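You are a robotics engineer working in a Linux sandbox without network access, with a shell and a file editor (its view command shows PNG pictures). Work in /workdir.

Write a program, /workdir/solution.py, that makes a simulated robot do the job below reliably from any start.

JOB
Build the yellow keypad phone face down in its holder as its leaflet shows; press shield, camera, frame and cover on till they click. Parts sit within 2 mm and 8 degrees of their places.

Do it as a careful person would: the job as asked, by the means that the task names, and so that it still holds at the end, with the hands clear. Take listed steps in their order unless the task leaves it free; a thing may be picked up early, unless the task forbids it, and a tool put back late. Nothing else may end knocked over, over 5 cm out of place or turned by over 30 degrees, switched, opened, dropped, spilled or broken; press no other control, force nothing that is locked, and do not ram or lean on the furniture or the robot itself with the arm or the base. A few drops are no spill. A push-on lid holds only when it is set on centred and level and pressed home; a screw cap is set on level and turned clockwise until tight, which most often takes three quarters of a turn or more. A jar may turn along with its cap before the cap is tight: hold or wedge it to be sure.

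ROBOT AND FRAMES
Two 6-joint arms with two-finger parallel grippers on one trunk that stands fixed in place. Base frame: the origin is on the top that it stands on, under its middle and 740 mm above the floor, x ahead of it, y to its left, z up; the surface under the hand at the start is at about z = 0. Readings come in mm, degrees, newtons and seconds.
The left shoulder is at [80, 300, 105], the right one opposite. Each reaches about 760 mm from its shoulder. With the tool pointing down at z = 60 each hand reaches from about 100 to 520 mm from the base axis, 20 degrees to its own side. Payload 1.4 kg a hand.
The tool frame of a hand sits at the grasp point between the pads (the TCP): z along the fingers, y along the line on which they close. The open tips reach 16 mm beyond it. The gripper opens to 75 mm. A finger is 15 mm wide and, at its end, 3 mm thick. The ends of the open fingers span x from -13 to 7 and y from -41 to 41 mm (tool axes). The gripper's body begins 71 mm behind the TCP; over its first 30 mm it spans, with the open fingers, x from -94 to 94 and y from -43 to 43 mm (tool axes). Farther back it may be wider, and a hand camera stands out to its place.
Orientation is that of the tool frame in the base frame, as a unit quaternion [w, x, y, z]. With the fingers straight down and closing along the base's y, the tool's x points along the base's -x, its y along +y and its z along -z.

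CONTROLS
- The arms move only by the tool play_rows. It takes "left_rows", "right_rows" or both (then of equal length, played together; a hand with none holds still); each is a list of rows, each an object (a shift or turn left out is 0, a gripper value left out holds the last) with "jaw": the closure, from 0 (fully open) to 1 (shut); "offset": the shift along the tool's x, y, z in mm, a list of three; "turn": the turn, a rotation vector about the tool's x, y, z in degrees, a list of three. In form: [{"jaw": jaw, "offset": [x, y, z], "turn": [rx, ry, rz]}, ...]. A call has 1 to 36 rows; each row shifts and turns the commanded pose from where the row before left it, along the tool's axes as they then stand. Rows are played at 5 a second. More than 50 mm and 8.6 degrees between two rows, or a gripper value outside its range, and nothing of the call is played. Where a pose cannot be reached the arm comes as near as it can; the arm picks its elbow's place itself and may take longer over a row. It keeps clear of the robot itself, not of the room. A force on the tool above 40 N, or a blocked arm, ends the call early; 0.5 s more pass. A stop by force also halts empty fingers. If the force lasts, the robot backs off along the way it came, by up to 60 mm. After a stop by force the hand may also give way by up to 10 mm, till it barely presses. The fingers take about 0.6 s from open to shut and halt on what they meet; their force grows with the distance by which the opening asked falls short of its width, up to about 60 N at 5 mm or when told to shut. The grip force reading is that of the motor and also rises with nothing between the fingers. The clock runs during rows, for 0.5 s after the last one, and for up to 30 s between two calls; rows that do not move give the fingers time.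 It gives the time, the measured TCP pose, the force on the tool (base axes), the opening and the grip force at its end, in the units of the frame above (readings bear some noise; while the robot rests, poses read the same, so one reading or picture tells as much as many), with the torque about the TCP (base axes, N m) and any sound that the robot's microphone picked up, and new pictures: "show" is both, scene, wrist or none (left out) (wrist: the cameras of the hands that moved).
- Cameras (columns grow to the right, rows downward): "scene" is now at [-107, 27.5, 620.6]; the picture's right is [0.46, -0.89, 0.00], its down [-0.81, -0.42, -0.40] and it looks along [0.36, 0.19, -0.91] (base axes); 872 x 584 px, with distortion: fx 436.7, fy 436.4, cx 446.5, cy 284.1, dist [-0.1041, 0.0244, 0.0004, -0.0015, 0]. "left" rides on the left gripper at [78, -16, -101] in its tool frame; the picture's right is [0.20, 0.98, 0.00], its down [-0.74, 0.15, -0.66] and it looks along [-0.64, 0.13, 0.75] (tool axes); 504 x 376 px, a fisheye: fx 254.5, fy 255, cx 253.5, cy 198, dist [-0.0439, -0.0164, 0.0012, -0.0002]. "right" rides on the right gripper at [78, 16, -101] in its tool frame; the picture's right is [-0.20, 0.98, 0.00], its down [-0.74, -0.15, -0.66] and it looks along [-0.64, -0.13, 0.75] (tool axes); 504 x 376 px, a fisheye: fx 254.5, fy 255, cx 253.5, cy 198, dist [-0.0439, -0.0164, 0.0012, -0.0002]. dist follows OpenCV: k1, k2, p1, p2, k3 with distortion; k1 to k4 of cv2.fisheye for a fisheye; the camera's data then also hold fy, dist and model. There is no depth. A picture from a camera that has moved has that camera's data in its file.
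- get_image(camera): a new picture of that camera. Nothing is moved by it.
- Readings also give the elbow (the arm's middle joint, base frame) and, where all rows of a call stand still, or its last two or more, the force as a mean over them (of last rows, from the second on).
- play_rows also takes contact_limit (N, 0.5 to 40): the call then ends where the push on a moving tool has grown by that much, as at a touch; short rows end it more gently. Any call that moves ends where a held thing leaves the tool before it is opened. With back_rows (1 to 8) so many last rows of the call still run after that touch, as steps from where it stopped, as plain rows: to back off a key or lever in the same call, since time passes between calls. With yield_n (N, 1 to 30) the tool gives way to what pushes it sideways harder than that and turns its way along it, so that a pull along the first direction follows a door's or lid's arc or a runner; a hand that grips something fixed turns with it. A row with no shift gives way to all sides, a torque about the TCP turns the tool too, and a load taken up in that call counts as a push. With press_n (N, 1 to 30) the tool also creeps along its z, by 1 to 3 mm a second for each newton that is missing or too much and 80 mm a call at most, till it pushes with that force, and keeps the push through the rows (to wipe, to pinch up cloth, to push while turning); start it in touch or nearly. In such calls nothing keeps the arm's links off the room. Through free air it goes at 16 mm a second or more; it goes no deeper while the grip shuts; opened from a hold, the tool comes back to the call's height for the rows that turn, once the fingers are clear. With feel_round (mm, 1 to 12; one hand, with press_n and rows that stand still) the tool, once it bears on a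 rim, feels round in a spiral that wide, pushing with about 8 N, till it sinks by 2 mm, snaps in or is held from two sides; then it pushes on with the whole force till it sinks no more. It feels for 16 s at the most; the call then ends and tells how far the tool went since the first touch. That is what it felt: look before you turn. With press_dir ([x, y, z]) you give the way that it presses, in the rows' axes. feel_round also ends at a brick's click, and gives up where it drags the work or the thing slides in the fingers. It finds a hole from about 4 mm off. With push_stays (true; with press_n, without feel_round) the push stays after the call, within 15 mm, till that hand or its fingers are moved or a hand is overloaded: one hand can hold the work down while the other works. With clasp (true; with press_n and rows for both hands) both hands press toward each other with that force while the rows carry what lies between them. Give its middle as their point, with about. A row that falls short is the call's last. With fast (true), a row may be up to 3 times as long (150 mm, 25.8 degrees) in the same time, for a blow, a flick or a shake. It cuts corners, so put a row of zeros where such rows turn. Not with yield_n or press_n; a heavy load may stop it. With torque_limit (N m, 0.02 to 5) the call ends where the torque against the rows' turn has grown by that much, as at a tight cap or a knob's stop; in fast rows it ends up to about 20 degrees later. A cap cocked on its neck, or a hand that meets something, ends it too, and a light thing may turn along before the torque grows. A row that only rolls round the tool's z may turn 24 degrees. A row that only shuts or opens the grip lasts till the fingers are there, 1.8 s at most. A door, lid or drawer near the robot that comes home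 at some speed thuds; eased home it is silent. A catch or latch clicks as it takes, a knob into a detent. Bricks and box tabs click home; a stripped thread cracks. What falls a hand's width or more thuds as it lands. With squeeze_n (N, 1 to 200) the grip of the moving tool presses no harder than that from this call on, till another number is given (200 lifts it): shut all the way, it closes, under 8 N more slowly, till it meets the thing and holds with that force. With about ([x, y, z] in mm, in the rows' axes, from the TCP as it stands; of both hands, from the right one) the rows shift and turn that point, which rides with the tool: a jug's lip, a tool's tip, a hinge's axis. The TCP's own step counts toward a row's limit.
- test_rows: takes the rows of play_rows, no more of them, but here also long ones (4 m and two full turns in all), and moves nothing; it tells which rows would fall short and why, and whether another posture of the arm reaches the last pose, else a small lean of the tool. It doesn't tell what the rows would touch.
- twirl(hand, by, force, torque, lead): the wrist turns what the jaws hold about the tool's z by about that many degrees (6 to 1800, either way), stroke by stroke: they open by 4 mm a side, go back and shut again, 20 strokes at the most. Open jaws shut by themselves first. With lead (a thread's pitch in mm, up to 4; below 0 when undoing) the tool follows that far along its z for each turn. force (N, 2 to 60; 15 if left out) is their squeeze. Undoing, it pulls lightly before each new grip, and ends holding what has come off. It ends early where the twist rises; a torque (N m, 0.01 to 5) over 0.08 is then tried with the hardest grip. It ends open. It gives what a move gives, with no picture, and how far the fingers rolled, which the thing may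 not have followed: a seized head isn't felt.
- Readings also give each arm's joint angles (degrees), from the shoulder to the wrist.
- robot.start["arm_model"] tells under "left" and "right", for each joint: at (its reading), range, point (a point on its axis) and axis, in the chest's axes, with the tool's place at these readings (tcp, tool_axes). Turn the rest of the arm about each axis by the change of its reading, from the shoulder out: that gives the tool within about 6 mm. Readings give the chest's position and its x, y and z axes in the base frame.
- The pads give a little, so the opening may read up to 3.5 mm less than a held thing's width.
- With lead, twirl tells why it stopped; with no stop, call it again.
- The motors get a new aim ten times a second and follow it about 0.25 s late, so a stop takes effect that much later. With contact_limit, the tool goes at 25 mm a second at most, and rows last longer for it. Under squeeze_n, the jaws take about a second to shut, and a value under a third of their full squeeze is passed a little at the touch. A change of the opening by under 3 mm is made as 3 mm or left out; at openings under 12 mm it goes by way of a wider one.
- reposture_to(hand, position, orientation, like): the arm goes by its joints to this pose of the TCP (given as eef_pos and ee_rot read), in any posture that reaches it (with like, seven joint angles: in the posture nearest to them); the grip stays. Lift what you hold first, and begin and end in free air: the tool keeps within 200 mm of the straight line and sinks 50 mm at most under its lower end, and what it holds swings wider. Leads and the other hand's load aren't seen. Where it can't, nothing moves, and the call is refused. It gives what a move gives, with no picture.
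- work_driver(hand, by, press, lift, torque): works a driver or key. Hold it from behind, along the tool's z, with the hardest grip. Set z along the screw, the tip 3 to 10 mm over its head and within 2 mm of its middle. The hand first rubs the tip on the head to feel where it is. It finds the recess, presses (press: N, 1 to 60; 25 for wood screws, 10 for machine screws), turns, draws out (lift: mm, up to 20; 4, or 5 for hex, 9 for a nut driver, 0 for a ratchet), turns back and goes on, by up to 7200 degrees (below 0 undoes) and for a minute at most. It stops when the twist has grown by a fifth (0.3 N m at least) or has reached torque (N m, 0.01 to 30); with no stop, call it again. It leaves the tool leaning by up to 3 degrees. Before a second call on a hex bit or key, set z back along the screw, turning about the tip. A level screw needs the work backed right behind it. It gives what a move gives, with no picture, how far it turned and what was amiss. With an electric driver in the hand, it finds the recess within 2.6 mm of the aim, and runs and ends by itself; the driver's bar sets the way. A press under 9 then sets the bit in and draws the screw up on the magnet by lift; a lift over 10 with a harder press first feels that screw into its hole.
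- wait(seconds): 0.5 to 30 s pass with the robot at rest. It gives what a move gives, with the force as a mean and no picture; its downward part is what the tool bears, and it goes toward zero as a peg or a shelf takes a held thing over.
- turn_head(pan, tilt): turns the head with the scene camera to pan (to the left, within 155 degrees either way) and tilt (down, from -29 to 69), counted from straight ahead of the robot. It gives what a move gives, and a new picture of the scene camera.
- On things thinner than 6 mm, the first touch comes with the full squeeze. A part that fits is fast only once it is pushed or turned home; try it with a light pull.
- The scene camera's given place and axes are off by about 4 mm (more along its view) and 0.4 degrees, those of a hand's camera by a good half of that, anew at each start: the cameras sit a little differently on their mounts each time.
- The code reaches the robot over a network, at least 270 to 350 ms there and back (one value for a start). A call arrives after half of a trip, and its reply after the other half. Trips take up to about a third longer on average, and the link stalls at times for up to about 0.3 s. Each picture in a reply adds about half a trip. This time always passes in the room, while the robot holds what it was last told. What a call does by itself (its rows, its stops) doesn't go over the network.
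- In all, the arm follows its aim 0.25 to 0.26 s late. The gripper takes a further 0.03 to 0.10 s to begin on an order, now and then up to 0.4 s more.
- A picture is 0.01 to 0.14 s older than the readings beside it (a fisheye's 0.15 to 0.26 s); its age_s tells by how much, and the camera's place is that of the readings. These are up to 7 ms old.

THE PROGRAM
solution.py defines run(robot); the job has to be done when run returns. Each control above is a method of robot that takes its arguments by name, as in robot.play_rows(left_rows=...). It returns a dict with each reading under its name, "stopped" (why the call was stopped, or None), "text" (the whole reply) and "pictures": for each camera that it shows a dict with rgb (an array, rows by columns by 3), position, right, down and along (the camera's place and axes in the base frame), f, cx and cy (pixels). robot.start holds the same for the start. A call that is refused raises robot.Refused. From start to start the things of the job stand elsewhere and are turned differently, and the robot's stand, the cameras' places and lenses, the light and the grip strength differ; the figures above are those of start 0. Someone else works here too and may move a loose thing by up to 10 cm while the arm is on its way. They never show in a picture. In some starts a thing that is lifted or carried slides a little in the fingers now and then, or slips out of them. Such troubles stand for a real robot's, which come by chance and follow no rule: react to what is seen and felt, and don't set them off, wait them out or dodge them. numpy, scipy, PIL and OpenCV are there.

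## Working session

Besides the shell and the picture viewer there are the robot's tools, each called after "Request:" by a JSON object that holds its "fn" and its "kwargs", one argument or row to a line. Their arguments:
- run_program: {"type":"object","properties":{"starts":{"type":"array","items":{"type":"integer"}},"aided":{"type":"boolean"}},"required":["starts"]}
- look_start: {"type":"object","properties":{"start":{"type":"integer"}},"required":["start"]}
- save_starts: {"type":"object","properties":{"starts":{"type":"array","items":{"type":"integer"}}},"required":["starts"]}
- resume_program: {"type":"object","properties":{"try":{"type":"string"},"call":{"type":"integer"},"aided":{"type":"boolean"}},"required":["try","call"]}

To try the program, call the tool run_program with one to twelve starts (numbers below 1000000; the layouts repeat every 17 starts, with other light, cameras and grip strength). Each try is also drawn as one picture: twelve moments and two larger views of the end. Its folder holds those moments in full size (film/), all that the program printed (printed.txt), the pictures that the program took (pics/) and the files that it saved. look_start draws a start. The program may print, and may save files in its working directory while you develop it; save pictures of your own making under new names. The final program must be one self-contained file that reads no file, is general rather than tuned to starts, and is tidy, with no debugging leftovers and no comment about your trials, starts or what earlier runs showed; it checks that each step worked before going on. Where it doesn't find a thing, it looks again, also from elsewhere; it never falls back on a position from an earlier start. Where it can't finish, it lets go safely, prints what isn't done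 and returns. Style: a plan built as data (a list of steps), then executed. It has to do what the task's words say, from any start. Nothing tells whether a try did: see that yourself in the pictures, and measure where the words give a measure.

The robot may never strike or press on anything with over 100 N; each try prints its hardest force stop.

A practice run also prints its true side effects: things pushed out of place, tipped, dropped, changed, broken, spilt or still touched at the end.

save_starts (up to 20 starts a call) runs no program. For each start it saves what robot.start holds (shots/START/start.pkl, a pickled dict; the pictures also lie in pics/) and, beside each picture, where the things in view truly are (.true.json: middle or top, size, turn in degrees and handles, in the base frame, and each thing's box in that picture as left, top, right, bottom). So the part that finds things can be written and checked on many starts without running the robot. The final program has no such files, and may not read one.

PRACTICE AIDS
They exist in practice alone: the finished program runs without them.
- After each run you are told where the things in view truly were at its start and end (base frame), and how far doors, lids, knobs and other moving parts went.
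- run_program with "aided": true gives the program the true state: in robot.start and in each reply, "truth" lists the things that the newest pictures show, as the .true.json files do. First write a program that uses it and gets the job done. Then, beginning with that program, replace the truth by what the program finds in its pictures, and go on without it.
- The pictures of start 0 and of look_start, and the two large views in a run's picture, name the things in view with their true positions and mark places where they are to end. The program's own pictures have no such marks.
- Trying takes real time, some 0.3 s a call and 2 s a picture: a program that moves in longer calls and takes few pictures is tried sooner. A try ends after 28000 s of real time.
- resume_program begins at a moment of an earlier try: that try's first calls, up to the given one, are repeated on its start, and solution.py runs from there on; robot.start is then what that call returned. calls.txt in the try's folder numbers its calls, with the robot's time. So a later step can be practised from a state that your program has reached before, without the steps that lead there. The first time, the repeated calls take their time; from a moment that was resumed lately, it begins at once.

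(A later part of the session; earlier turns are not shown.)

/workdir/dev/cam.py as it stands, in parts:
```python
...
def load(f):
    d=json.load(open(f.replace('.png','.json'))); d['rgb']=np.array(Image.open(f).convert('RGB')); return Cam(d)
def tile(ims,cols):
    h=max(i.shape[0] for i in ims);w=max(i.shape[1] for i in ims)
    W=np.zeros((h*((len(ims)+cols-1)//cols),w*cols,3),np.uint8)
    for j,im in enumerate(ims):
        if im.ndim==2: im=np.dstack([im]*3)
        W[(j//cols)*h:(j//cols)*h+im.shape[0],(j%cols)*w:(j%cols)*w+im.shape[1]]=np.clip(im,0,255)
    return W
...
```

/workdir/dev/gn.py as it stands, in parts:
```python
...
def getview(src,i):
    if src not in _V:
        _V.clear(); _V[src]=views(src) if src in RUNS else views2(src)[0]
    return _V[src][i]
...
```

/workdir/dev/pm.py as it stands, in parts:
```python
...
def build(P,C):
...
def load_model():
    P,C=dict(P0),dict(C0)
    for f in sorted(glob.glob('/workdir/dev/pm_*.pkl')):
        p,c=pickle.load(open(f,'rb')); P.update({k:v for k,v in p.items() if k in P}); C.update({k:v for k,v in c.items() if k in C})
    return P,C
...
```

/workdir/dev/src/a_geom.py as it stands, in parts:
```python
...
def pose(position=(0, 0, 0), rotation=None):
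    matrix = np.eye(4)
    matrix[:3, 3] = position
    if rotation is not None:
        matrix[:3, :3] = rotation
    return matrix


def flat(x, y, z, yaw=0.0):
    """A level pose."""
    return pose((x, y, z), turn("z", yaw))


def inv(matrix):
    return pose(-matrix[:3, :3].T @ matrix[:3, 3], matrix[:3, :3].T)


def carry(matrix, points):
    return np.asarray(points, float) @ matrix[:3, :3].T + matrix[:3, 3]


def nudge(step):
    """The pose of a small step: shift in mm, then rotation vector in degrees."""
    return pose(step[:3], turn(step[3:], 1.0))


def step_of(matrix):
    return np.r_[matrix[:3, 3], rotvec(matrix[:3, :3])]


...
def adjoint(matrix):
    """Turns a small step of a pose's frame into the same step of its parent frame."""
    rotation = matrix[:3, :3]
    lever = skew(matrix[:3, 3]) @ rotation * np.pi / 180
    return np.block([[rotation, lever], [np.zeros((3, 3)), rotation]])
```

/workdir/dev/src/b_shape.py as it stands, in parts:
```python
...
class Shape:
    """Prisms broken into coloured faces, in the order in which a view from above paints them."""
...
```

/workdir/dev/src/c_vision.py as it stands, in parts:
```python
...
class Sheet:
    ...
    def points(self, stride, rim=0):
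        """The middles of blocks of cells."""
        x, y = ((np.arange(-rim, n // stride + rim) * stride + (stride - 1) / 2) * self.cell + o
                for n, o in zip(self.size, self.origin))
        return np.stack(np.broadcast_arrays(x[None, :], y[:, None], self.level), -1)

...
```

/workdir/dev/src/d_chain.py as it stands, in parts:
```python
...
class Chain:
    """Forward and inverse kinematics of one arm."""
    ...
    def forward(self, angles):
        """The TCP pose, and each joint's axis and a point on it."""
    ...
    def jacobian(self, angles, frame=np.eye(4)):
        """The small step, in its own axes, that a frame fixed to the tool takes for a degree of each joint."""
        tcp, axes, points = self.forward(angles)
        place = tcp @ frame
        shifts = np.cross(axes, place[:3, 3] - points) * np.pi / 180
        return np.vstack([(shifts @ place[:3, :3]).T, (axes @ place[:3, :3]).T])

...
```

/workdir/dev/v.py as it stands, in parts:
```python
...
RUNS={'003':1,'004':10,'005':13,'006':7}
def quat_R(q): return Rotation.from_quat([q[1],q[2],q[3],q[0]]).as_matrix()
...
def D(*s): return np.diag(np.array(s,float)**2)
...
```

View /workdir/start0/pics/000_scene.png

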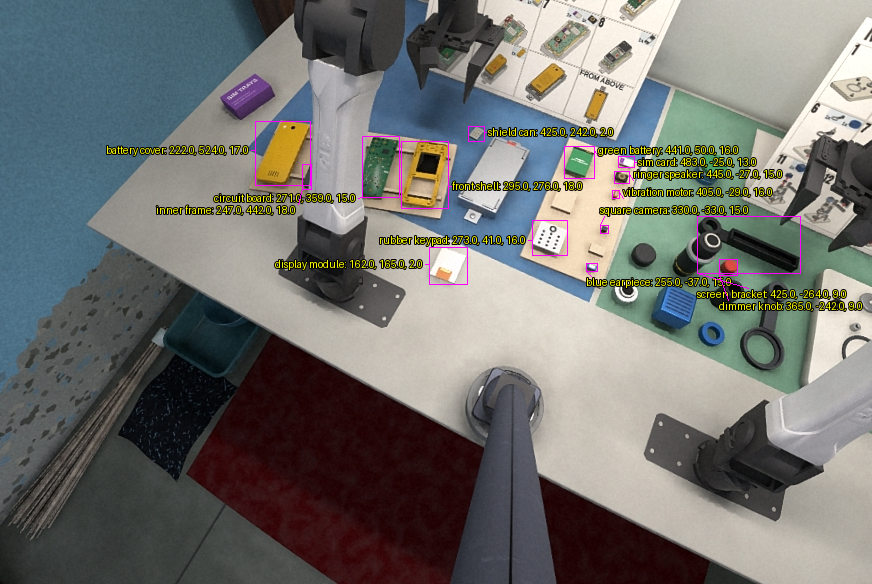

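```bash
cd /workdir/dev; cat g6.py; cat cam.py; cat g5.py; ls ../runs ../runs/008_start0 ../runs/008_start0/pics | head -80
```

```text
from v import *
from cam import Cam
from scipy.optimize import least_squares
from scipy.sparse import lil_matrix
TIPS=pose((0,0,16),DOWN)
HS=np.array([0,3,8,16,28,42,56.])
def edges(d,tcp,w):
    p=Picture(d); c=Cam(d); F=inv(p.read)@tcp@TIPS
    g=cv2.resize(p.rgb.max(-1)*0.5+p.rgb.mean(-1)*0.5,None,fx=3,fy=3,interpolation=cv2.INTER_CUBIC); g=blur(g,1.5)
    out=[]
    for sg in(-1,1):
        uv=p.project(carry(F,np.array([[2,sg*(w/2+4),30],[0,sg*(w/2+1),0]],float)))*3+1
        (u,v),(ut,vt)=uv.astype(int); dark=np.median(g[v-6:v+6,u-6:u+6])
        m=(g<dark*1.25+14).astype(np.uint8); m[265*3:]=0; m[:vt-45]=0
        lab=cv2.connectedComponents(m)[1]; m=(lab==lab[v,u]).astype(np.uint8)
        if not lab[v,u] or m[vt-45].any(): continue
        pts=max(cv2.findContours(m,cv2.RETR_EXTERNAL,cv2.CHAIN_APPROX_NONE)[0],key=len)[:,0].astype(float)
        ms=blur(m.astype(np.float32),4); gy,gx=np.gradient(ms); pts=pts[(pts[:,1]<250*3)]
        pts=pts[(np.arange(len(pts))%18==0)|((np.hypot(*(pts-pts[pts[:,1].argmin()]).T)<40)&(np.arange(len(pts))%5==0))]
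        n=-np.c_[gx[pts[:,1].astype(int),pts[:,0].astype(int)],gy[pts[:,1].astype(int),pts[:,0].astype(int)]]; n/=np.linalg.norm(n,axis=1,keepdims=True)+1e-9
        s=np.arange(-7,12.); Q=(pts[:,None]+n[:,None]*s[None,:,None]).astype(np.float32); prof=cv2.remap(g,Q[...,0],Q[...,1],cv2.INTER_LINEAR)
        dp=np.maximum(np.diff(prof,axis=1),0)**2; ok=(prof[:,-1]-prof[:,0]>30); off=(dp*(s[1:]-.5)).sum(1)/(dp.sum(1)+1e-6)
        e=(pts+n*off[:,None])[ok]
        if len(e)>15:
            r=c.rayc((e-1)/3); out.append((r[:,:2]/r[:,2:],F,sg,w))
    return out
data=[]; cams=[]
for k in S8:
    LOG,start,T=pickle.load(open(f'/workdir/runs/008_start{k}/log.pkl','rb'))
    for side in('left','right'):
        L=[(start,start['pictures'][side])]+[(e['o'],e['o']['pictures'][side]) for e in LOG if side in e['o']['pictures'] and e['o'][side+'_width']>22]
        L=[L[0]]+sorted(L[1:],key=lambda x:x[0][side+'_width'])[:4]
        for o,d in L:
            data+=[(len(cams),)+x for x in edges(unslim(d),pose(o[side+'_eef_pos'],quat_R(o[side+'_ee_rot'])),o[side+'_width'])]
        cams.append((k,side))
print(len(data),sum(len(d[1]) for d in data)); n=len(HS)
def dist(x,d):
    ci,e,F,sg,w=d; N,Fa,A,I,I2=x[:5*n].reshape(5,n); off=x[5*n+3*ci:5*n+3*ci+3]
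    P=np.stack([np.c_[N,I,HS],np.c_[Fa,I2,HS],np.c_[Fa,A,HS],np.c_[N,A,HS]],1); P[...,1]=sg*(P[...,1]+w/2)
    X=carry(F,P+off); U=X[...,:2]/X[...,2:]; best=np.full(len(e),9.)
    for i in range(n-1):
        q=U[i:i+2].reshape(-1,2); h=q[cv2.convexHull(q.astype(np.float32),returnPoints=False)[:,0]]; t=np.roll(h,-1,0)-h; nn=np.c_[t[:,1],-t[:,0]]; nn/=np.linalg.norm(nn,axis=1,keepdims=True)+1e-12
        best=np.minimum(best,(e@nn.T-(h*nn).sum(1)).max(1))
    return best*255
x0=np.r_[[-6,-6,-6,-6,-8,-11,-16],[4,6,10,14,20,26,30],[2.4,3,4,5.5,8,13,20],np.zeros(7),np.zeros(7),np.zeros(3*len(cams))]
def res(x):
    S=x[:5*n].reshape(5,n); sl=np.diff(S,axis=1)/np.diff(HS)
    return np.concatenate([dist(x,d) for d in data]+[x[5*n:]/2*0.5,(np.diff(sl,axis=1)*8).ravel(),(S[4]-S[3])*1.0,S[3:,:2].ravel()*30,x[5*n:].reshape(-1,3).sum(0)*3])
i=sum(len(d[1]) for d in data)
#lil_matrix((len(r),len(x0))); i=0
#[i:i+len(d[1]),:5*n]=1; Sp[i:i+len(d[1]),5*n+3*d[0]:5*n+3*d[0]+3]=1; i+=len(d[1])
#[i+j,5*n+j]=1
#,:5*n]=1
def jac(x):
    r0=res(x); J=np.zeros((len(r0),len(x)))
    for j in range(5*n): y=x.copy(); y[j]+=.02; J[:,j]=(res(y)-r0)/.02
    for a in range(3):
        y=x.copy(); y[5*n+a::3]+=.02; dr=(res(y)-r0)/.02; k=0
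        for d in data: J[k:k+len(d[1]),5*n+3*d[0]+a]=dr[k:k+len(d[1])]; k+=len(d[1])
        for c in range(len(cams)): J[k+3*c+a,5*n+3*c+a]=.25; J[len(r0)-3+a,5*n+3*c+a]=3
    return r0,J
x=x0
for it,sc in enumerate((4,3,2,1,1,.5,.5,.4,.4,.4,.4,.4)):
    r,J=jac(x); w=np.ones(len(r)); w[:i]=1/(1+(r[:i]/sc)**2); x=x-np.linalg.solve((J.T*w)@J+np.eye(len(x))*0.5,(J.T*w)@r); print(it,np.median(np.abs(r[:i])).round(3),end='; ')
print(); print(HS); print(x[:5*n].reshape(5,n)); O=x[5*n:].reshape(-1,3); print(O.std(0),O[::2].mean(0),O[1::2].mean(0)); print(O[:8])
pickle.dump((x,cams),open('fingers.pkl','wb'))

import itertools
k=0; R=[]
for d in data:
    r=dist(x,d); top=np.argsort(d[1][:,1])[:8]; R.append((d[0],d[3],d[4],np.median(r),np.median(np.abs(r)),np.median(r[top])))
print(np.array(R[:24]))
import numpy as np, cv2, json, pickle
from base import *
from PIL import Image
class Cam:
    def __init__(s,pic):
        s.rgb=pic['rgb']; s.p=np.array(pic['position'],float)
        u,_,vt=np.linalg.svd(np.array([pic['right'],pic['down'],pic['along']],float).T); s.R=u@vt
        s.f=np.array([pic['f'],pic['fy']]); s.c=np.array([pic['cx'],pic['cy']]); s.k=np.array(pic['dist']); s.fish=pic['model']=='fisheye'
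    def projc(s,X):
        k=s.k
        if s.fish:
            r=np.hypot(X[...,0],X[...,1])+1e-9; t=np.arctan2(r,X[...,2]); t2=t*t
            d=t*(1+t2*(k[0]+t2*(k[1]+t2*(k[2]+t2*k[3]))))/r
            return X[...,:2]*d[...,None]*s.f+s.c
        x=X[...,0]/X[...,2];y=X[...,1]/X[...,2];r2=x*x+y*y
        d=1+r2*(k[0]+r2*(k[1]+r2*k[4]))
        return np.stack([x*d+2*k[2]*x*y+k[3]*(r2+2*x*x),y*d+k[2]*(r2+2*y*y)+2*k[3]*x*y],-1)*s.f+s.c
    def proj(s,X): return s.projc((X-s.p)@s.R)
    def rayc(s,uv):
        m=(np.asarray(uv,float)-s.c)/s.f;k=s.k
        if s.fish:
            d=np.hypot(m[...,0],m[...,1])+1e-9;t=d.copy()
            for _ in range(12):
                t2=t*t;t=d/(1+t2*(k[0]+t2*(k[1]+t2*(k[2]+t2*k[3]))))
            return np.concatenate([m*(np.sin(t)/d)[...,None],np.cos(t)[...,None]],-1)
        x=m.copy()
        for _ in range(15):
            X=np.concatenate([x,np.ones_like(x[...,:1])],-1)
            x=x+m-(s.projc(X)-s.c)/s.f
        X=np.concatenate([x,np.ones_like(x[...,:1])],-1); return X/np.linalg.norm(X,axis=-1,keepdims=True)
    def onplane(s,uv,z):
        d=s.rayc(uv)@s.R.T; return s.p+d*((z-s.p[2])/d[...,2])[...,None]
    def ortho(s,c,R,w,h,res,interp=cv2.INTER_CUBIC):
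        """view of plane through c with axes R[:,0] (right), R[:,1] (up)"""
        xs=(np.arange(int(round(w/res)))+.5)*res-w/2; ys=h/2-(np.arange(int(round(h/res)))+.5)*res
        X=np.asarray(c,float)+xs[None,:,None]*R[:,0]+ys[:,None,None]*R[:,1]
        uv=s.proj(X).astype(np.float32)
        return cv2.remap(s.rgb,uv[...,0],uv[...,1],interp)
def load(f):
    d=json.load(open(f.replace('.png','.json'))); d['rgb']=np.array(Image.open(f).convert('RGB')); return Cam(d)
def tile(ims,cols):
    h=max(i.shape[0] for i in ims);w=max(i.shape[1] for i in ims)
    W=np.zeros((h*((len(ims)+cols-1)//cols),w*cols,3),np.uint8)
    for j,im in enumerate(ims):
        if im.ndim==2: im=np.dstack([im]*3)
        W[(j//cols)*h:(j//cols)*h+im.shape[0],(j%cols)*w:(j%cols)*w+im.shape[1]]=np.clip(im,0,255)
    return W
def save(im,f='/workdir/tmp/a.png'): Image.fromarray(np.clip(im,0,255).astype(np.uint8)).save(f)
from gn import *
import gn
TIPS=pose((0,0,16),DOWN)
def mount(side):
    s=1 if side=='left' else -1
    return pose([78,-16*s,-101.],upright([[0.2*s,0.98,0],[-0.74,0.15*s,-0.66],[-0.64,0.13*s,0.75]]))
items=[]; P,C=load_model(); S=Shape(build(P,C)['fingers'],0); Ms={'left':[],'right':[]}
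for k in range(17):
    st=pickle.load(open(f'/workdir/shots/{k}/start.pkl','rb'))
    for side in('left','right'):
        p=Picture(st['pictures'][side]); tcp=pose(st[side+'_eef_pos'],quat_R(st[side+'_ee_rot'])); Ms[side].append(step_of(inv(mount(side))@inv(tcp)@p.read))
        g=inv(p.read)@tcp@TIPS; p.hidden[290:]=1
        g2=fit(p,S,g,D(3,3,3,.2,.2,.2),1.2,9,window=((-15,-70,0),(50,70,0)))[0]
        g2,H,m,v=fit(p,S,g,D(3,3,3,.2,.2,.2),0.6,9,start=g2,window=((-15,-70,0),(50,70,0)))
        if m>0.4: items.append((p,g2)); p.g=g
for s in Ms: print(s,np.mean(Ms[s],0),np.std(Ms[s],0))
print(len(items))
# the prior of every view is the nominal mount
T0=[p.g for p,_ in items]
src=open('gn.py').read()
it=refine('fingers',items,[((-20,-90),(75,90),0,names('fi_',drop=('fi_y',)),0.5)],10,'5fingers',pose_doubt=(3,3,3,.2,.2,.2))
d=np.array([step_of(inv(p.g)@T) for p,T in it]); print(d.mean(0),d.std(0))
for sd in(0,1): print(np.mean([x for x,(p,T) in zip(d,it) if (inv(p.g)[1,3]>0)==sd],0))
P,C=load_model(); S=Shape(build(P,C)['fingers'],0)
save(tile([show(p,S,T,0.35,((-20,-90),(75,90))) for p,T in it[::4][:6]],3))
../runs:
002_start1
003_start1
004_start10
005_start13
006_start7
007_start0
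007_start1
007_start3
008_start0
008_start1
008_start10
008_start12
008_start13
008_start14
008_start2
008_start3
008_start4
008_start5
008_start6
008_start8

../runs/008_start0:
calls.txt
film
film.png
log.pkl
pics
printed.txt
solution.py

../runs/008_start0/pics:
000_left.json
000_left.png
000_right.json
000_right.png
000_scene.json
000_scene.png
001_scene.json
001_scene.png
002_scene.json
002_scene.png
004_left.json
004_left.png
006_left.json
006_left.png
009_left.json
009_left.png
011_left.json
011_left.png
014_right.json
014_right.png
016_right.json
016_right.png
019_right.json
019_right.png
022_left.json
022_left.png
027_left.json
027_left.png
032_left.json
032_left.png
036_left.json
036_left.png
041_left.json
041_left.png
043_left.json
043_left.png
048_left.json
048_left.png
053_left.json
053_left.png
056_left.json
056_left.png
060_left.json
060_left.png
065_left.json
065_left.png
068_left.json
068_left.png
```

```bash
cd /workdir/dev; cat gn.py; cat g1.py g2.py g3.py | head -80; python -c "
import pickle,numpy as np
A=pickle.load(open('aligned.pkl','rb')); print(len(A)); print(A[0]); print(A[-1])
import collections; print(collections.Counter((a[0],a[1]) for a in A))
s=pickle.load(open('/workdir/shots/0/start.pkl','rb')); print(s['arm_model']['left']); print(s['pictures']['left'].keys())
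"
```

```text
from pm import *
from multiprocessing import Pool
cv2.setNumThreads(1)
_V={}
def getview(src,i):
    if src not in _V:
        _V.clear(); _V[src]=views(src) if src in RUNS else views2(src)[0]
    return _V[src][i]
def normal(args):
    """normal equations of one view over (params, pose)"""
    j=args; p,T=ITEMS[j]; n=len(NAMES); A=np.zeros((n+6,n+6)); b=np.zeros(n+6); eye=inv(T)[:3,3]; ms=[]; cols=[]
    for lo,hi,level,names,cell in WINDOWS:
        c=np.r_[(np.array(lo)+hi)/2,level]; d=eye-c
        if np.hypot(*d[:2])>1.9*d[2] or np.linalg.norm(d)>FAR: continue
        sh=Sheet(np.array(lo,float),np.array(hi,float),level,cell); im,val=sh.sample(p,T)
        if val.mean()<0.25: continue
        soft=max(0.5,0.9*np.linalg.norm(d)/p.focal[0]/cell)
        col,cov=sh.paint(BASE,eye); model=dress(col,cov,im,val,soft); drawn=contrast(model,val); seen=contrast(im,val)
        use=grow(cov>0.01,3)*~grow(val<0.5,2)
        agree=blur((seen*drawn).sum(-1),3.0)/np.sqrt(blur((seen*seen).sum(-1),3.0)*blur((drawn*drawn).sum(-1),3.0)+1e-2)
        w=use*(0.05+np.clip(agree,0,1)**2); pw=(drawn*drawn).sum(-1)*use; ms.append((agree*pw).sum()/(pw.sum()+1e-3))
        keep=w*(blur(pw,2.0)>0.02)>0; sw=np.sqrt(w[keep])[:,None]
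        J=[];idx=[]
        for k in names:
            a=[contrast(dress(*sh.paint(s,eye),im,val,soft),val)[keep] for s in VAR[k]]
            J.append(((a[0]-a[1])/(2*STEP.get(k,0.25))*sw).ravel()); idx.append(NAMES.index(k))
        spots=sh.points(1)[keep]; motion=np.zeros((len(spots),3,6)); motion[:,:,:3]=np.eye(3); motion[:,:,3:]=np.cross(np.eye(3)[None],spots[:,None]).transpose(0,2,1)*np.pi/180
        flow=(motion[:,:2]-((spots-eye)[:,:2]/(spots-eye)[:,2:])[...,None]*motion[:,2:])/cell
        gy,gx=np.gradient(drawn,axis=(0,1))
        for a in range(6): J.append((-(gx[keep]*flow[:,0,a,None]+gy[keep]*flow[:,1,a,None])*sw).ravel()); idx.append(n+a)
        J=np.array(J); r=((seen-drawn)[keep]*sw).ravel()
        A[np.ix_(idx,idx)]+=J@J.T; b[idx]+=J@r
        if COLS:
            inside=(cov>0.99)*(val>0.5)*~grow(val<0.5,3)*~grow(cov<0.99,3)>0
            if inside.sum()>200:
                gain=im[inside].sum(0)/col[inside].sum(0); B=np.concatenate([blur(sh.paint(s,eye)[0],soft)[inside]/255 for s in IND],1)[:,:len(CN)]
                cols.append((B.T@B,B.T@np.clip(im[inside]/gain,0,300)))
    return A,b,np.mean(ms) if ms else 0,cols
STEP={'sr_f':0.02}
def refine(key,items,windows,rounds,out,far=260,prior=None,pose_doubt=(20,20,20,5,5,5),cols=True):
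    global ITEMS,NAMES,WINDOWS,BASE,VAR,FAR,IND,CN,COLS
    P,C=load_model(); ITEMS=items; WINDOWS=windows; FAR=far; NAMES=list(dict.fromkeys(sum([w[3] for w in windows],[]))); n=len(NAMES); P1=dict(P); T1=[T for _,T in items]; used=set()
    for it in range(rounds):
        BASE=Shape(build(P,C)[key],0); VAR={k:[Shape(build(dict(P,**{k:P[k]+s*STEP.get(k,0.25)}),C)[key],0) for s in(1,-1)] for k in NAMES}
        COLS=cols and it%2==0
        if COLS:
            flatc=[tuple(np.round(c[:3])) for c in BASE.colours]; tag={k:(i+1,0,0) for i,k in enumerate(C)}
            CN=[k for k in C if tag[k]+(255.,) in Shape(build(P,tag)[key],0).colours] if it==0 else CN
            IND=[Shape(build(P,{k:tuple(255*(k in CN and CN.index(k)==g+c) for c in range(3)) for k in C})[key],0) for g in range(0,len(CN),3)]
        with Pool(2) as pool: R=pool.map(normal,range(len(ITEMS)),4)
        firm=np.linalg.inv(D(*pose_doubt)); S=np.diag([1/(4*STEP.get(k,0.25))**2*20 for k in NAMES]); g=-S@np.array([P[k]-P1[k] for k in NAMES])*0.3; back=[]
        for (A,b,m,_),(p,T),T0 in zip(R,ITEMS,T1):
            Hi=np.linalg.inv(A[n:,n:]+firm*5); bp=b[n:]-5*firm@step_of(inv(T0)@T); back.append((Hi,bp))
            if m>0.45: S=S+A[:n,:n]-A[:n,n:]@Hi@A[n:,:n]; g=g+b[:n]-A[:n,n:]@Hi@bp
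        d=np.linalg.solve(S,g)*1.3; d=np.clip(d,-0.6,0.6)
        for k,v in zip(NAMES,d): P[k]+=v
        ITEMS=[(p,T@nudge(Hi@(1.2*bp-A[n:,:n]@d))) for (A,b,m,_),(p,T),(Hi,bp) in zip(R,ITEMS,back)]
        if COLS:
            cs=[c for r in R if r[2]>0.45 for c in r[3]]; BB=sum(c[0] for c in cs); BY=sum(c[1] for c in cs); old=np.array([C[k] for k in CN],float)
            new=np.clip(np.linalg.solve(BB+100*np.eye(len(CN)),BY+100*old),8,250)
            for k,v in zip(CN,new): C[k]=tuple(float(x) for x in v); used.add(k)
        print(it,'match %.3f'%np.mean([r[2] for r in R if r[2]>0]),'max step %.2f'%np.abs(d).max(),NAMES[np.abs(d).argmax()],flush=True)
    print(' '.join('%s=%.2f'%(k,P[k]) for k in NAMES)); print(' '.join('%s=(%d,%d,%d)'%(k,*C[k]) for k in C if k in used))
    pickle.dump(({k:P[k] for k in NAMES},{k:C[k] for k in used}),open(f'/workdir/dev/pm_{out}.pkl','wb'))
    return ITEMS
def names(*pre,drop=()): return [k for k in P0 if k.startswith(pre) and k not in drop]
# align every view with the racks; keep the good ones
from pm import *
import sys
P,C=load_model(); M=build(P,C); HR=Shape(M['hrack'],16); SR=Shape(M['srack'],16)
def job(src):
    if src in RUNS: V=views(src); T=truth(RUNS[src])
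    else: V,_,T=views2(src)
    out=[]
    for key,shape,W,ext in(('hrack',HR,tpose(T['front shell'])@flat(-129,0,-13),(150,50)),('srack',SR,tpose(T['square camera'])@flat(-42,37,-13),(50,110))):
        for p in V:
            if p.tag[:4] in('dith','seef') and p.i%6: continue
            g=inv(p.read)@W; e=inv(g)[:3,3]
            if np.hypot(*np.maximum(np.abs(e[:2])-ext,0))>0.9*e[2]: continue
            r=search(p,shape,g,30,[-4,0,4],2.5,ground=(70,110,150))
            g2,H,m,vis=fit(p,shape,g,D(20,20,10,3,3,4),2.0,9,start=r[0][1])
            if vis<0.2: continue
            g3,H,m,vis=fit(p,shape,g,D(20,20,10,3,3,4),1.0,9,start=g2)
            if m>0.45: out.append((key,src,p.i,g3,m,vis,W))
    return out
if __name__=='__main__':
    from multiprocessing import Pool
    cv2.setNumThreads(1)
    R=sum(Pool(2).map(job,list(RUNS)+[f'008_start{k}' for k in S8],1),[])
    pickle.dump(R,open('aligned.pkl','wb'))
    for key in('hrack','srack'): print(key,len([r for r in R if r[0]==key]),np.percentile([r[4] for r in R if r[0]==key],[10,50,90]))
from gn import *
import gn,sys
key=sys.argv[1]; R=[r for r in pickle.load(open('aligned.pkl','rb')) if r[0]==key]
rng=np.random.default_rng(0)
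R=[r for r in R if inv(r[3])[2,3]<175 and r[4]>0.62]; R=[R[i] for i in sorted(rng.permutation(len(R))[:70])]; R.sort(key=lambda r:r[1])
items=[(getview(r[1],r[2]),r[3]) for r in R]; gn._V.clear(); print(len(items))
if key=='hrack':
    W=[((x-36,-75),(x+36,75),lv,nm,0.4) for x,lv,nm in((129,16,names('sh_',drop=('sh_wz',))),(43,14.2,names('bo_')),(-43,19,names('fr_')),(-129,20,names('co_')))]+[((-180,-90),(180,90),8,['hr_rail_y','hr_rail_w','hr_rail_l','hr_z'],0.8)]
    refine(key,items,W,6,'1hrack',far=220)
else:
    W=[((x-w,y-l),(x+w,y+l),17,nm,0.4) for x,y,w,l,nm in((-35,-90,32,32,names('ke_')+['sr_x1']),(-35,78,28,36,names('ba_')+['sr_x1']),(42,-112,16,12,names('ea_')+['sr_x2']),(42,-37,12,12,names('ca_')+['sr_x2']),(42,38,12,16,names('mo_')+['sr_x2']),(42,78,18,16,names('sp_')+['sr_x2']),(42,116,20,16,names('si_')+['sr_x2']))]
    W+=[((-78,-145),(78,145),9,['sr_z','sr_f','di_y','sd_y','la_y'],0.8)]
    refine(key,items,W,6,'2srack',far=220)
from gn import *
import gn
P,C=load_model(); M=build(P,C); HO=Shape(M['holder'],22); R={'hrack':Shape(M['hrack'],16),'srack':Shape(M['srack'],16)}
AL=pickle.load(open('aligned.pkl','rb')); AL.sort(key=lambda r:r[1]); items=[]; where={}
for key,src,i,g,m,vis,W in AL:
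    p=getview(src,i); st=RUNS.get(src) if src in RUNS else int(src.split('start')[1]); hy=truth(st)['front shell']['centre'][1]
    Hw=flat(350,165,0,-90) if hy>200 else flat(350,-30,0,-90) if hy>80 else flat(365,-130 if st!=5 else -80,0,-90)
    if m<0.65 or vis<0.55: continue
    gh=g@inv(W)@Hw; e=inv(gh)[:3,3]
    if np.hypot(e[0],max(0,abs(e[1])-30))>0.9*e[2] or e[2]>230: continue
    g=fit(p,R[key],g,D(20,20,20,5,5,5),0.7,6)[0]; gh=g@inv(W)@Hw
    r=search(p,HO,gh,40,[-4,0,4],2.0,ground=(70,110,150))
    g2,H,m2,v2=fit(p,HO,gh,D(30,30,.3,.1,.1,5),1.0,9,start=r[0][1])
    if m2>0.45 and v2>0.5: items.append((p,g2)); X=W@inv(g)@g2; where.setdefault(st,[]).append((*X[:3,3],yaw_of(X)))
gn._V.clear()
print(len(items)); 
for st in sorted(where): print(st,len(where[st]),np.median(where[st],0))
items=refine('holder',items[:70],[((-48,-104),(48,104),22,names('ho_'),0.5)],8,'3holder',far=260,pose_doubt=(20,20,.3,.1,.1,5))
P,C=load_model(); HO=Shape(build(P,C)['holder'],22)
save(tile([show(p,HO,T,0.45) for p,T in items[::max(1,len(items)//8)][:8]],4))
410
('hrack', '003', 0, array([[-9.92262963e-01, -1.23161958e-01, -1.56635012e-02,
         1.31368515e+02],
       [-9.82144315e-02,  7.01500393e-01,  7.05869055e-01,
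        -8.01913051e+01],
       [-7.59482627e-02,  7.01946102e-01, -7.08169140e-01,
         2.27002296e+02],
       [ 0.00000000e+00,  0.00000000e+00,  0.00000000e+00,
         1.00000000e+00]]), 0.7890839576721191, 0.9621044993400574, array([[ 1.04528463e-01,  9.94521895e-01,  0.00000000e+00,
         3.73515828e+02],
       [-9.94521895e-01,  1.04528463e-01,  0.00000000e+00,
         2.22293325e+02],
       [ 0.00000000e+00,  0.00000000e+00,  1.00000000e+00,
         0.00000000e+00],
       [ 0.00000000e+00,  0.00000000e+00,  0.00000000e+00,
         1.00000000e+00]]))
('srack', '008_start14', 25, array([[-2.07163082e-01, -9.78258158e-01, -9.71773668e-03,
        -3.06973435e+01],
       [-7.37297485e-01,  1.49591181e-01,  6.58798070e-01,
        -1.48083735e+02],
       [-6.43020899e-01,  1.43643502e-01, -7.52257049e-01,
         9.69291352e+01],
       [ 0.00000000e+00,  0.00000000e+00,  0.00000000e+00,
         1.00000000e+00]]), 0.7825989127159119, 0.28588417172431946, array([[-8.71557427e-02,  9.96194698e-01,  0.00000000e+00,
         3.63519745e+02],
       [-9.96194698e-01, -8.71557427e-02,  0.00000000e+00,
        -2.64384585e+02],
       [ 0.00000000e+00,  0.00000000e+00,  1.00000000e+00,
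         1.77635684e-15],
       [ 0.00000000e+00,  0.00000000e+00,  0.00000000e+00,
         1.00000000e+00]]))
Counter({('hrack', '005'): 36, ('srack', '006'): 36, ('hrack', '004'): 19, ('srack', '008_start14'): 19, ('srack', '005'): 18, ('srack', '008_start5'): 18, ('srack', '004'): 17, ('srack', '008_start1'): 16, ('srack', '008_start4'): 16, ('srack', '008_start6'): 16, ('srack', '008_start3'): 15, ('srack', '008_start8'): 15, ('srack', '008_start12'): 15, ('srack', '008_start10'): 11, ('hrack', '003'): 10, ('hrack', '008_start1'): 10, ('srack', '008_start2'): 10, ('hrack', '008_start3'): 10, ('srack', '008_start13'): 10, ('hrack', '008_start13'): 9, ('srack', '003'): 8, ('hrack', '006'): 8, ('hrack', '008_start0'): 8, ('srack', '008_start0'): 8, ('hrack', '008_start2'): 8, ('hrack', '008_start4'): 8, ('hrack', '008_start10'): 8, ('hrack', '008_start6'): 7, ('hrack', '008_start12'): 6, ('hrack', '008_start5'): 5, ('hrack', '008_start8'): 5, ('hrack', '008_start14'): 5})
{'at': [0.53, 25.25, 0.0, 77.18, 78.21, 89.5, 0.63], 'range': [[-148.0, 173.0], [-88.0, 118.0], [0.0, 0.0], [2.0, 175.0], [-88.0, 88.0], [2.0, 178.0], [-118.0, 118.0]], 'point': [[60.0, 300.0, -40.9], [80.0, 299.8, 0.0], [80.0, 299.8, 0.0], [192.6, 298.7, 238.8], [444.8, 296.4, 244.7], [483.4, 296.1, 170.3], [443.6, 296.1, 135.4]], 'axis': [[0.0, 0.0, -1.0], [0.0093, 1.0, 0.0], [0.0, 0.0, 0.0], [0.0093, 1.0, 0.0], [0.0093, 1.0, 0.0], [0.9999, -0.0093, -0.0111], [0.0112, 0.0086, 0.9999]], 'slides': [False, False, False, False, False, False, False], 'tcp': [398.1, 294.9, 4.9], 'tool_axes': [[-0.9999, -0.0017, 0.0112], [-0.0018, 1.0, -0.0086], [-0.0112, -0.0086, -0.9999]]}
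dict_keys(['position', 'right', 'down', 'along', 'f', 'cx', 'cy', 'fy', 'dist', 'model', 'age_s', 'rgb'])
```

```bash
cd /workdir/dev; cat > k1.py <<'EOF'
from gn import *
import gn
P,C=load_model(); M=build(P,C); R={'hrack':Shape(M['hrack'],16),'srack':Shape(M['srack'],16)}
AL=pickle.load(open('aligned.pkl','rb'))
def job(src):
    out=[]
    for key,s,i,g,m,vis,W in AL:
        if s!=src: continue
        p=getview(src,i); g,H,m,vis=fit(p,R[key],g,D(20,20,20,5,5,5),0.6,9)
        tcp=pose(p.o[p.side+'_eef_pos'],quat_R(p.o[p.side+'_ee_rot']))
        out.append(dict(key=key,src=src,i=i,g=g,H=H,m=m,vis=vis,W=W,side=p.side,read=p.read,tcp=tcp,q=np.array(p.o[p.side+'_joint angles']),tag=p.tag,e=getattr(p,'e',None)))
    return out
if __name__=='__main__':
    out=sum(Pool(2).map(job,sorted({a[1] for a in AL}),1),[])
    pickle.dump(out,open('obs.pkl','wb'))
EOF
time OMP_NUM_THREADS=1 python k1.py
```

```text
real	1m4.789s
user	2m1.771s
sys	0m1.342s
```

```bash
cd /workdir/dev; cat > k2.py <<'EOF'
from v import *
import sys
O=[o for o in pickle.load(open('obs.pkl','rb')) if o['m']>0.62 and o['vis']>0.25]
stn=lambda s:RUNS.get(s) if s in RUNS else int(s.split('start')[1])
CH={}
def chain(st,side):
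    if (st,side) not in CH: CH[st,side]=Chain(pickle.load(open(f'/workdir/shots/{st}/start.pkl','rb')),side)
    return CH[st,side]
def torques(ch,q):
    tcp,ax,pt=ch.forward(q); ms=[((pt[1]+pt[2])/2,1.4,1),((pt[2]+pt[3])/2,1.0,2),(pt[4],0.4,3),(pt[5],0.4,4),(carry(tcp,(10,0,-90)),0.7,5)]
    return np.array([sum(m*9.81e-3*np.cross(c-pt[j],(0,0,-1))@ax[j] for c,m,l in ms if l>=j) for j in range(6)])
for o in O:
    o['st']=stn(o['src']); ch=chain(o['st'],o['side']); a=o['q'][ch.joints]
    e=carry(inv(ch.tcp(a)),o['tcp'][:3,3]); a=a+np.linalg.pinv(ch.jacobian(a)[:3])@e; o['a']=a; o['tau']=torques(ch,a); o['ch']=ch
    o['mount']=inv(o['tcp'])@o['read']
    o['way']=np.sign(o['e']['goal']-o['e']['before']) if o['e'] else np.zeros(6)
print(len(O)); print('tau',np.percentile([o['tau'] for o in O],[5,50,95],axis=0))
arms=sorted({(o['st'],o['side']) for o in O}); racks=sorted({(o['st'],o['key']) for o in O})
MT={k:np.mean([step_of(inv(O[[ (x['st'],x['side']) for x in O].index(k)]['mount'])@o['mount']) for o in O if (o['st'],o['side'])==k],0) for k in arms}
def solve(common,per=(),show=True,base=False):
    # per arm: 6 offsets, 6 mount, 6 compliance deviations, 6 play deviations, 6 base ; per rack 3; common: compliance 6, play 6, way 6
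    NA=30; n=NA*len(arms)+3*len(racks)+18; x=np.zeros(n)
    sig=np.r_[np.tile(np.r_[[2.0]*6,2,2,2,.3,.3,.3,np.full(6,0.15 if 'c' in per else 1e-4),np.full(6,0.3 if 'p' in per else 1e-4),np.array([2,2,2,.3,.3,.3])*(1 if base else 1e-4)],len(arms)),np.tile([.6,.6,.4],len(racks)),np.full(6,2 if 'c' in common else 1e-4),np.full(6,2 if 'p' in common else 1e-4),np.full(6,2 if 'w' in common else 1e-4)]
    for it in range(6):
        A=np.diag(1/sig**2); b=-x/sig**2; res=[]; chi=0
        for o in O:
            ia=NA*arms.index((o['st'],o['side'])); ir=NA*len(arms)+3*racks.index((o['st'],o['key'])); ic=n-18
            sg=np.tanh(o['tau']/0.05)
            q=o['a']+x[ia:ia+6]+(x[ic:ic+6]+x[ia+12:ia+18])*o['tau']+(x[ic+6:ic+12]+x[ia+18:ia+24])*sg+x[ic+12:]*o['way']
            mount=o['mount']@nudge(x[ia+6:ia+12]); B=pose(o['ch'].points[0])@nudge(x[ia+24:ia+30])@pose(-o['ch'].points[0])
            cam=B@o['ch'].tcp(q)@mount; W=o['W']@flat(x[ir],x[ir+1],0,x[ir+2])
            # error as a step of the frame at the finger tips
            tip=inv(mount)@pose((0,0,16))
            r=step_of(inv(cam@tip)@W@inv(o['g'])@tip)
            J=np.zeros((6,n)); Jq=o['ch'].jacobian(q,pose((0,0,16)))
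            J[:,ia:ia+6]=Jq; J[:,ia+6:ia+12]=adjoint(inv(tip)); J[:,ia+12:ia+18]=J[:,ic:ic+6]=Jq*o['tau']; J[:,ia+18:ia+24]=J[:,ic+6:ic+12]=Jq*sg; J[:,ic+12:]=Jq*o['way']
            J[:,ia+24:ia+30]=adjoint(inv(cam@tip)@pose(o['ch'].points[0]))
            Ad=adjoint(inv(cam@tip)@W); J[:,ir:ir+3]=-Ad[:,[0,1,5]]
            Cv=Ad@np.linalg.inv(o['H']/20+np.eye(6)*1e-3)@Ad.T+D(.3,.3,.3,.1,.1,.1); Wt=np.linalg.inv(Cv); c=r@Wt@r; Wt=Wt/(1+c/30)
            A+=J.T@Wt@J; b+=J.T@Wt@r; res.append(r); chi+=np.log(1+c/30); o['r']=r; o['sd']=np.sqrt(np.diag(Cv))
        x=x+np.linalg.solve(A,b)
    res=np.array(res); print(common,per,base,'cost %.1f prior %.0f'%(30*chi,((x/sig)**2).sum()),'rms',res.std(0),'mad',1.48*np.median(np.abs(res),0))
    X=x[:NA*len(arms)].reshape(-1,NA)
    if show: print(' common',x[-18:]); print(' sd',X.std(0)); print(' mean',X.mean(0))
    return x
solve('',show=False); solve('c',show=False); solve('cp'); solve('cpw'); solve('cp','c'); solve('cp','p'); solve('cp','',base=True); x=solve('cpw','cp',base=True)
print(np.median([o['sd'] for o in O],0))
EOF
time OMP_NUM_THREADS=1 python k2.py
```

```text
390
tau [[ 0.    2.43  4.55 -0.21 -0.24 -0.  ]
 [ 0.    7.49  4.77 -0.12  0.06 -0.  ]
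 [ 0.   10.61  5.41  0.58  0.29  0.03]]
 () False cost 6474.8 prior 1171 rms [0.82 1.09 1.04 0.35 0.33 0.16] mad [0.61 0.69 0.68 0.3  0.23 0.14]
c () False cost 6216.5 prior 1154 rms [0.8  1.1  1.   0.36 0.31 0.16] mad [0.55 0.71 0.65 0.31 0.21 0.14]
cp () False cost 6195.9 prior 1146 rms [0.79 1.1  1.   0.36 0.31 0.17] mad [0.55 0.69 0.65 0.31 0.21 0.14]
 common [ 0.    0.03 -0.17  0.38  0.46  1.02  0.    0.03  1.05  0.05  0.04 -0.12  0.   -0.    0.    0.    0.    0.  ]
 sd [0.74 0.79 1.14 1.93 1.21 2.05 2.53 2.51 4.11 0.43 0.17 0.23 0.   0.   0.   0.   0.   0.   0.   0.   0.   0.   0.   0.   0.   0.   0.   0.   0.   0.  ]
 mean [-0.21 -0.53  0.04 -0.21 -0.62  0.28  0.88 -0.32 -1.68 -0.2   0.06 -0.01  0.    0.   -0.    0.    0.    0.    0.    0.    0.    0.    0.   -0.    0.    0.    0.   -0.   -0.   -0.  ]
cpw () False cost 6142.5 prior 1153 rms [0.79 1.1  0.99 0.36 0.31 0.17] mad [0.53 0.69 0.61 0.31 0.21 0.14]
 common [ 0.    0.04 -0.18  0.35  0.48  1.03  0.    0.02  1.1   0.05  0.05 -0.11  0.01 -0.01  0.02  0.03  0.02  0.01]
 sd [0.73 0.79 1.12 1.9  1.22 2.05 2.52 2.62 4.07 0.44 0.17 0.23 0.   0.   0.   0.   0.   0.   0.   0.   0.   0.   0.   0.   0.   0.   0.   0.   0.   0.  ]
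 mean [-0.21 -0.51  0.04 -0.25 -0.6   0.28  0.85 -0.2  -1.92 -0.19  0.05 -0.01  0.    0.   -0.    0.    0.    0.    0.    0.    0.    0.    0.   -0.    0.    0.    0.    0.   -0.   -0.  ]
cp c False cost 5709.3 prior 1095 rms [0.79 1.18 0.9  0.34 0.32 0.16] mad [0.49 0.64 0.6  0.29 0.22 0.14]
 common [ 0.    0.08 -0.15  0.41  0.6   1.01  0.   -0.01  1.12  0.04  0.04 -0.07  0.   -0.    0.    0.    0.    0.  ]
 sd [0.73 1.93 1.59 2.08 1.22 2.07 2.35 2.41 3.99 0.27 0.16 0.19 0.   0.11 0.13 0.06 0.1  0.01 0.   0.   0.   0.   0.   0.   0.   0.   0.   0.   0.   0.  ]
 mean [-0.2  -0.95  0.04 -0.31 -0.63  0.29  0.99 -0.26 -1.46 -0.13  0.02 -0.05  0.    0.   -0.    0.    0.    0.    0.   -0.    0.    0.    0.   -0.    0.    0.    0.   -0.   -0.   -0.  ]
cp p False cost 6081.8 prior 1135 rms [0.78 1.1  1.   0.35 0.31 0.16] mad [0.54 0.67 0.63 0.31 0.2  0.14]
 common [ 0.    0.03 -0.17  0.4   0.7  -0.58  0.   -0.16  1.02  0.03  0.01  0.08  0.   -0.    0.    0.    0.    0.  ]
 sd [0.73 0.78 1.14 1.93 1.2  2.04 2.53 2.43 4.12 0.48 0.17 0.22 0.   0.   0.   0.   0.   0.   0.   0.04 0.03 0.04 0.13 0.09 0.   0.   0.   0.   0.   0.  ]
 mean [-0.21 -0.33  0.04 -0.23 -0.63  0.28  0.85 -0.33 -1.69 -0.18  0.04 -0.02  0.    0.   -0.    0.    0.   -0.    0.   -0.    0.    0.    0.    0.    0.    0.    0.    0.   -0.   -0.  ]
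cp  True cost 3193.7 prior 719 rms [0.51 0.62 0.58 0.21 0.25 0.15] mad [0.4  0.47 0.42 0.19 0.16 0.13]
 common [ 0.    0.02 -0.08  0.32  0.65  0.43  0.    0.06  0.37  0.05 -0.05 -0.02  0.   -0.    0.    0.    0.    0.  ]
 sd [0.44 0.45 0.56 1.93 1.21 2.07 1.52 1.18 2.4  0.21 0.12 0.17 0.   0.   0.   0.   0.   0.   0.   0.   0.   0.   0.   0.   6.9  2.38 1.66 0.15 0.32 0.01]
 mean [-0.19  0.19  0.01 -0.25 -0.7   0.33  0.28 -0.17 -1.23 -0.05  0.03  0.    0.    0.   -0.    0.    0.    0.    0.    0.    0.    0.   -0.   -0.   -0.43  0.31  0.25  0.03 -0.56 -0.  ]
cpw cp True cost 2975.5 prior 706 rms [0.5  0.59 0.55 0.2  0.25 0.14] mad [0.35 0.45 0.41 0.18 0.17 0.13]
 common [ 0.    0.05 -0.12  0.23  0.88 -0.64  0.   -0.    0.66  0.05 -0.07  0.11  0.   -0.    0.02  0.02  0.01  0.01]
 sd [0.44 1.11 0.8  1.9  1.24 2.04 1.5  1.06 2.54 0.21 0.13 0.16 0.   0.06 0.11 0.05 0.05 0.   0.   0.03 0.02 0.05 0.1  0.1  6.64 1.9  1.65 0.14 0.31 0.01]
 mean [-0.19 -0.1   0.03 -0.31 -0.67  0.34  0.33 -0.15 -1.31 -0.02  0.01 -0.02  0.    0.   -0.    0.    0.   -0.    0.   -0.    0.    0.   -0.    0.   -0.26  0.43  0.16  0.01 -0.52 -0.  ]
[0.34 0.33 0.41 0.16 0.15 0.12]
real	0m18.419s
user	0m18.225s
sys	0m0.130s
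```

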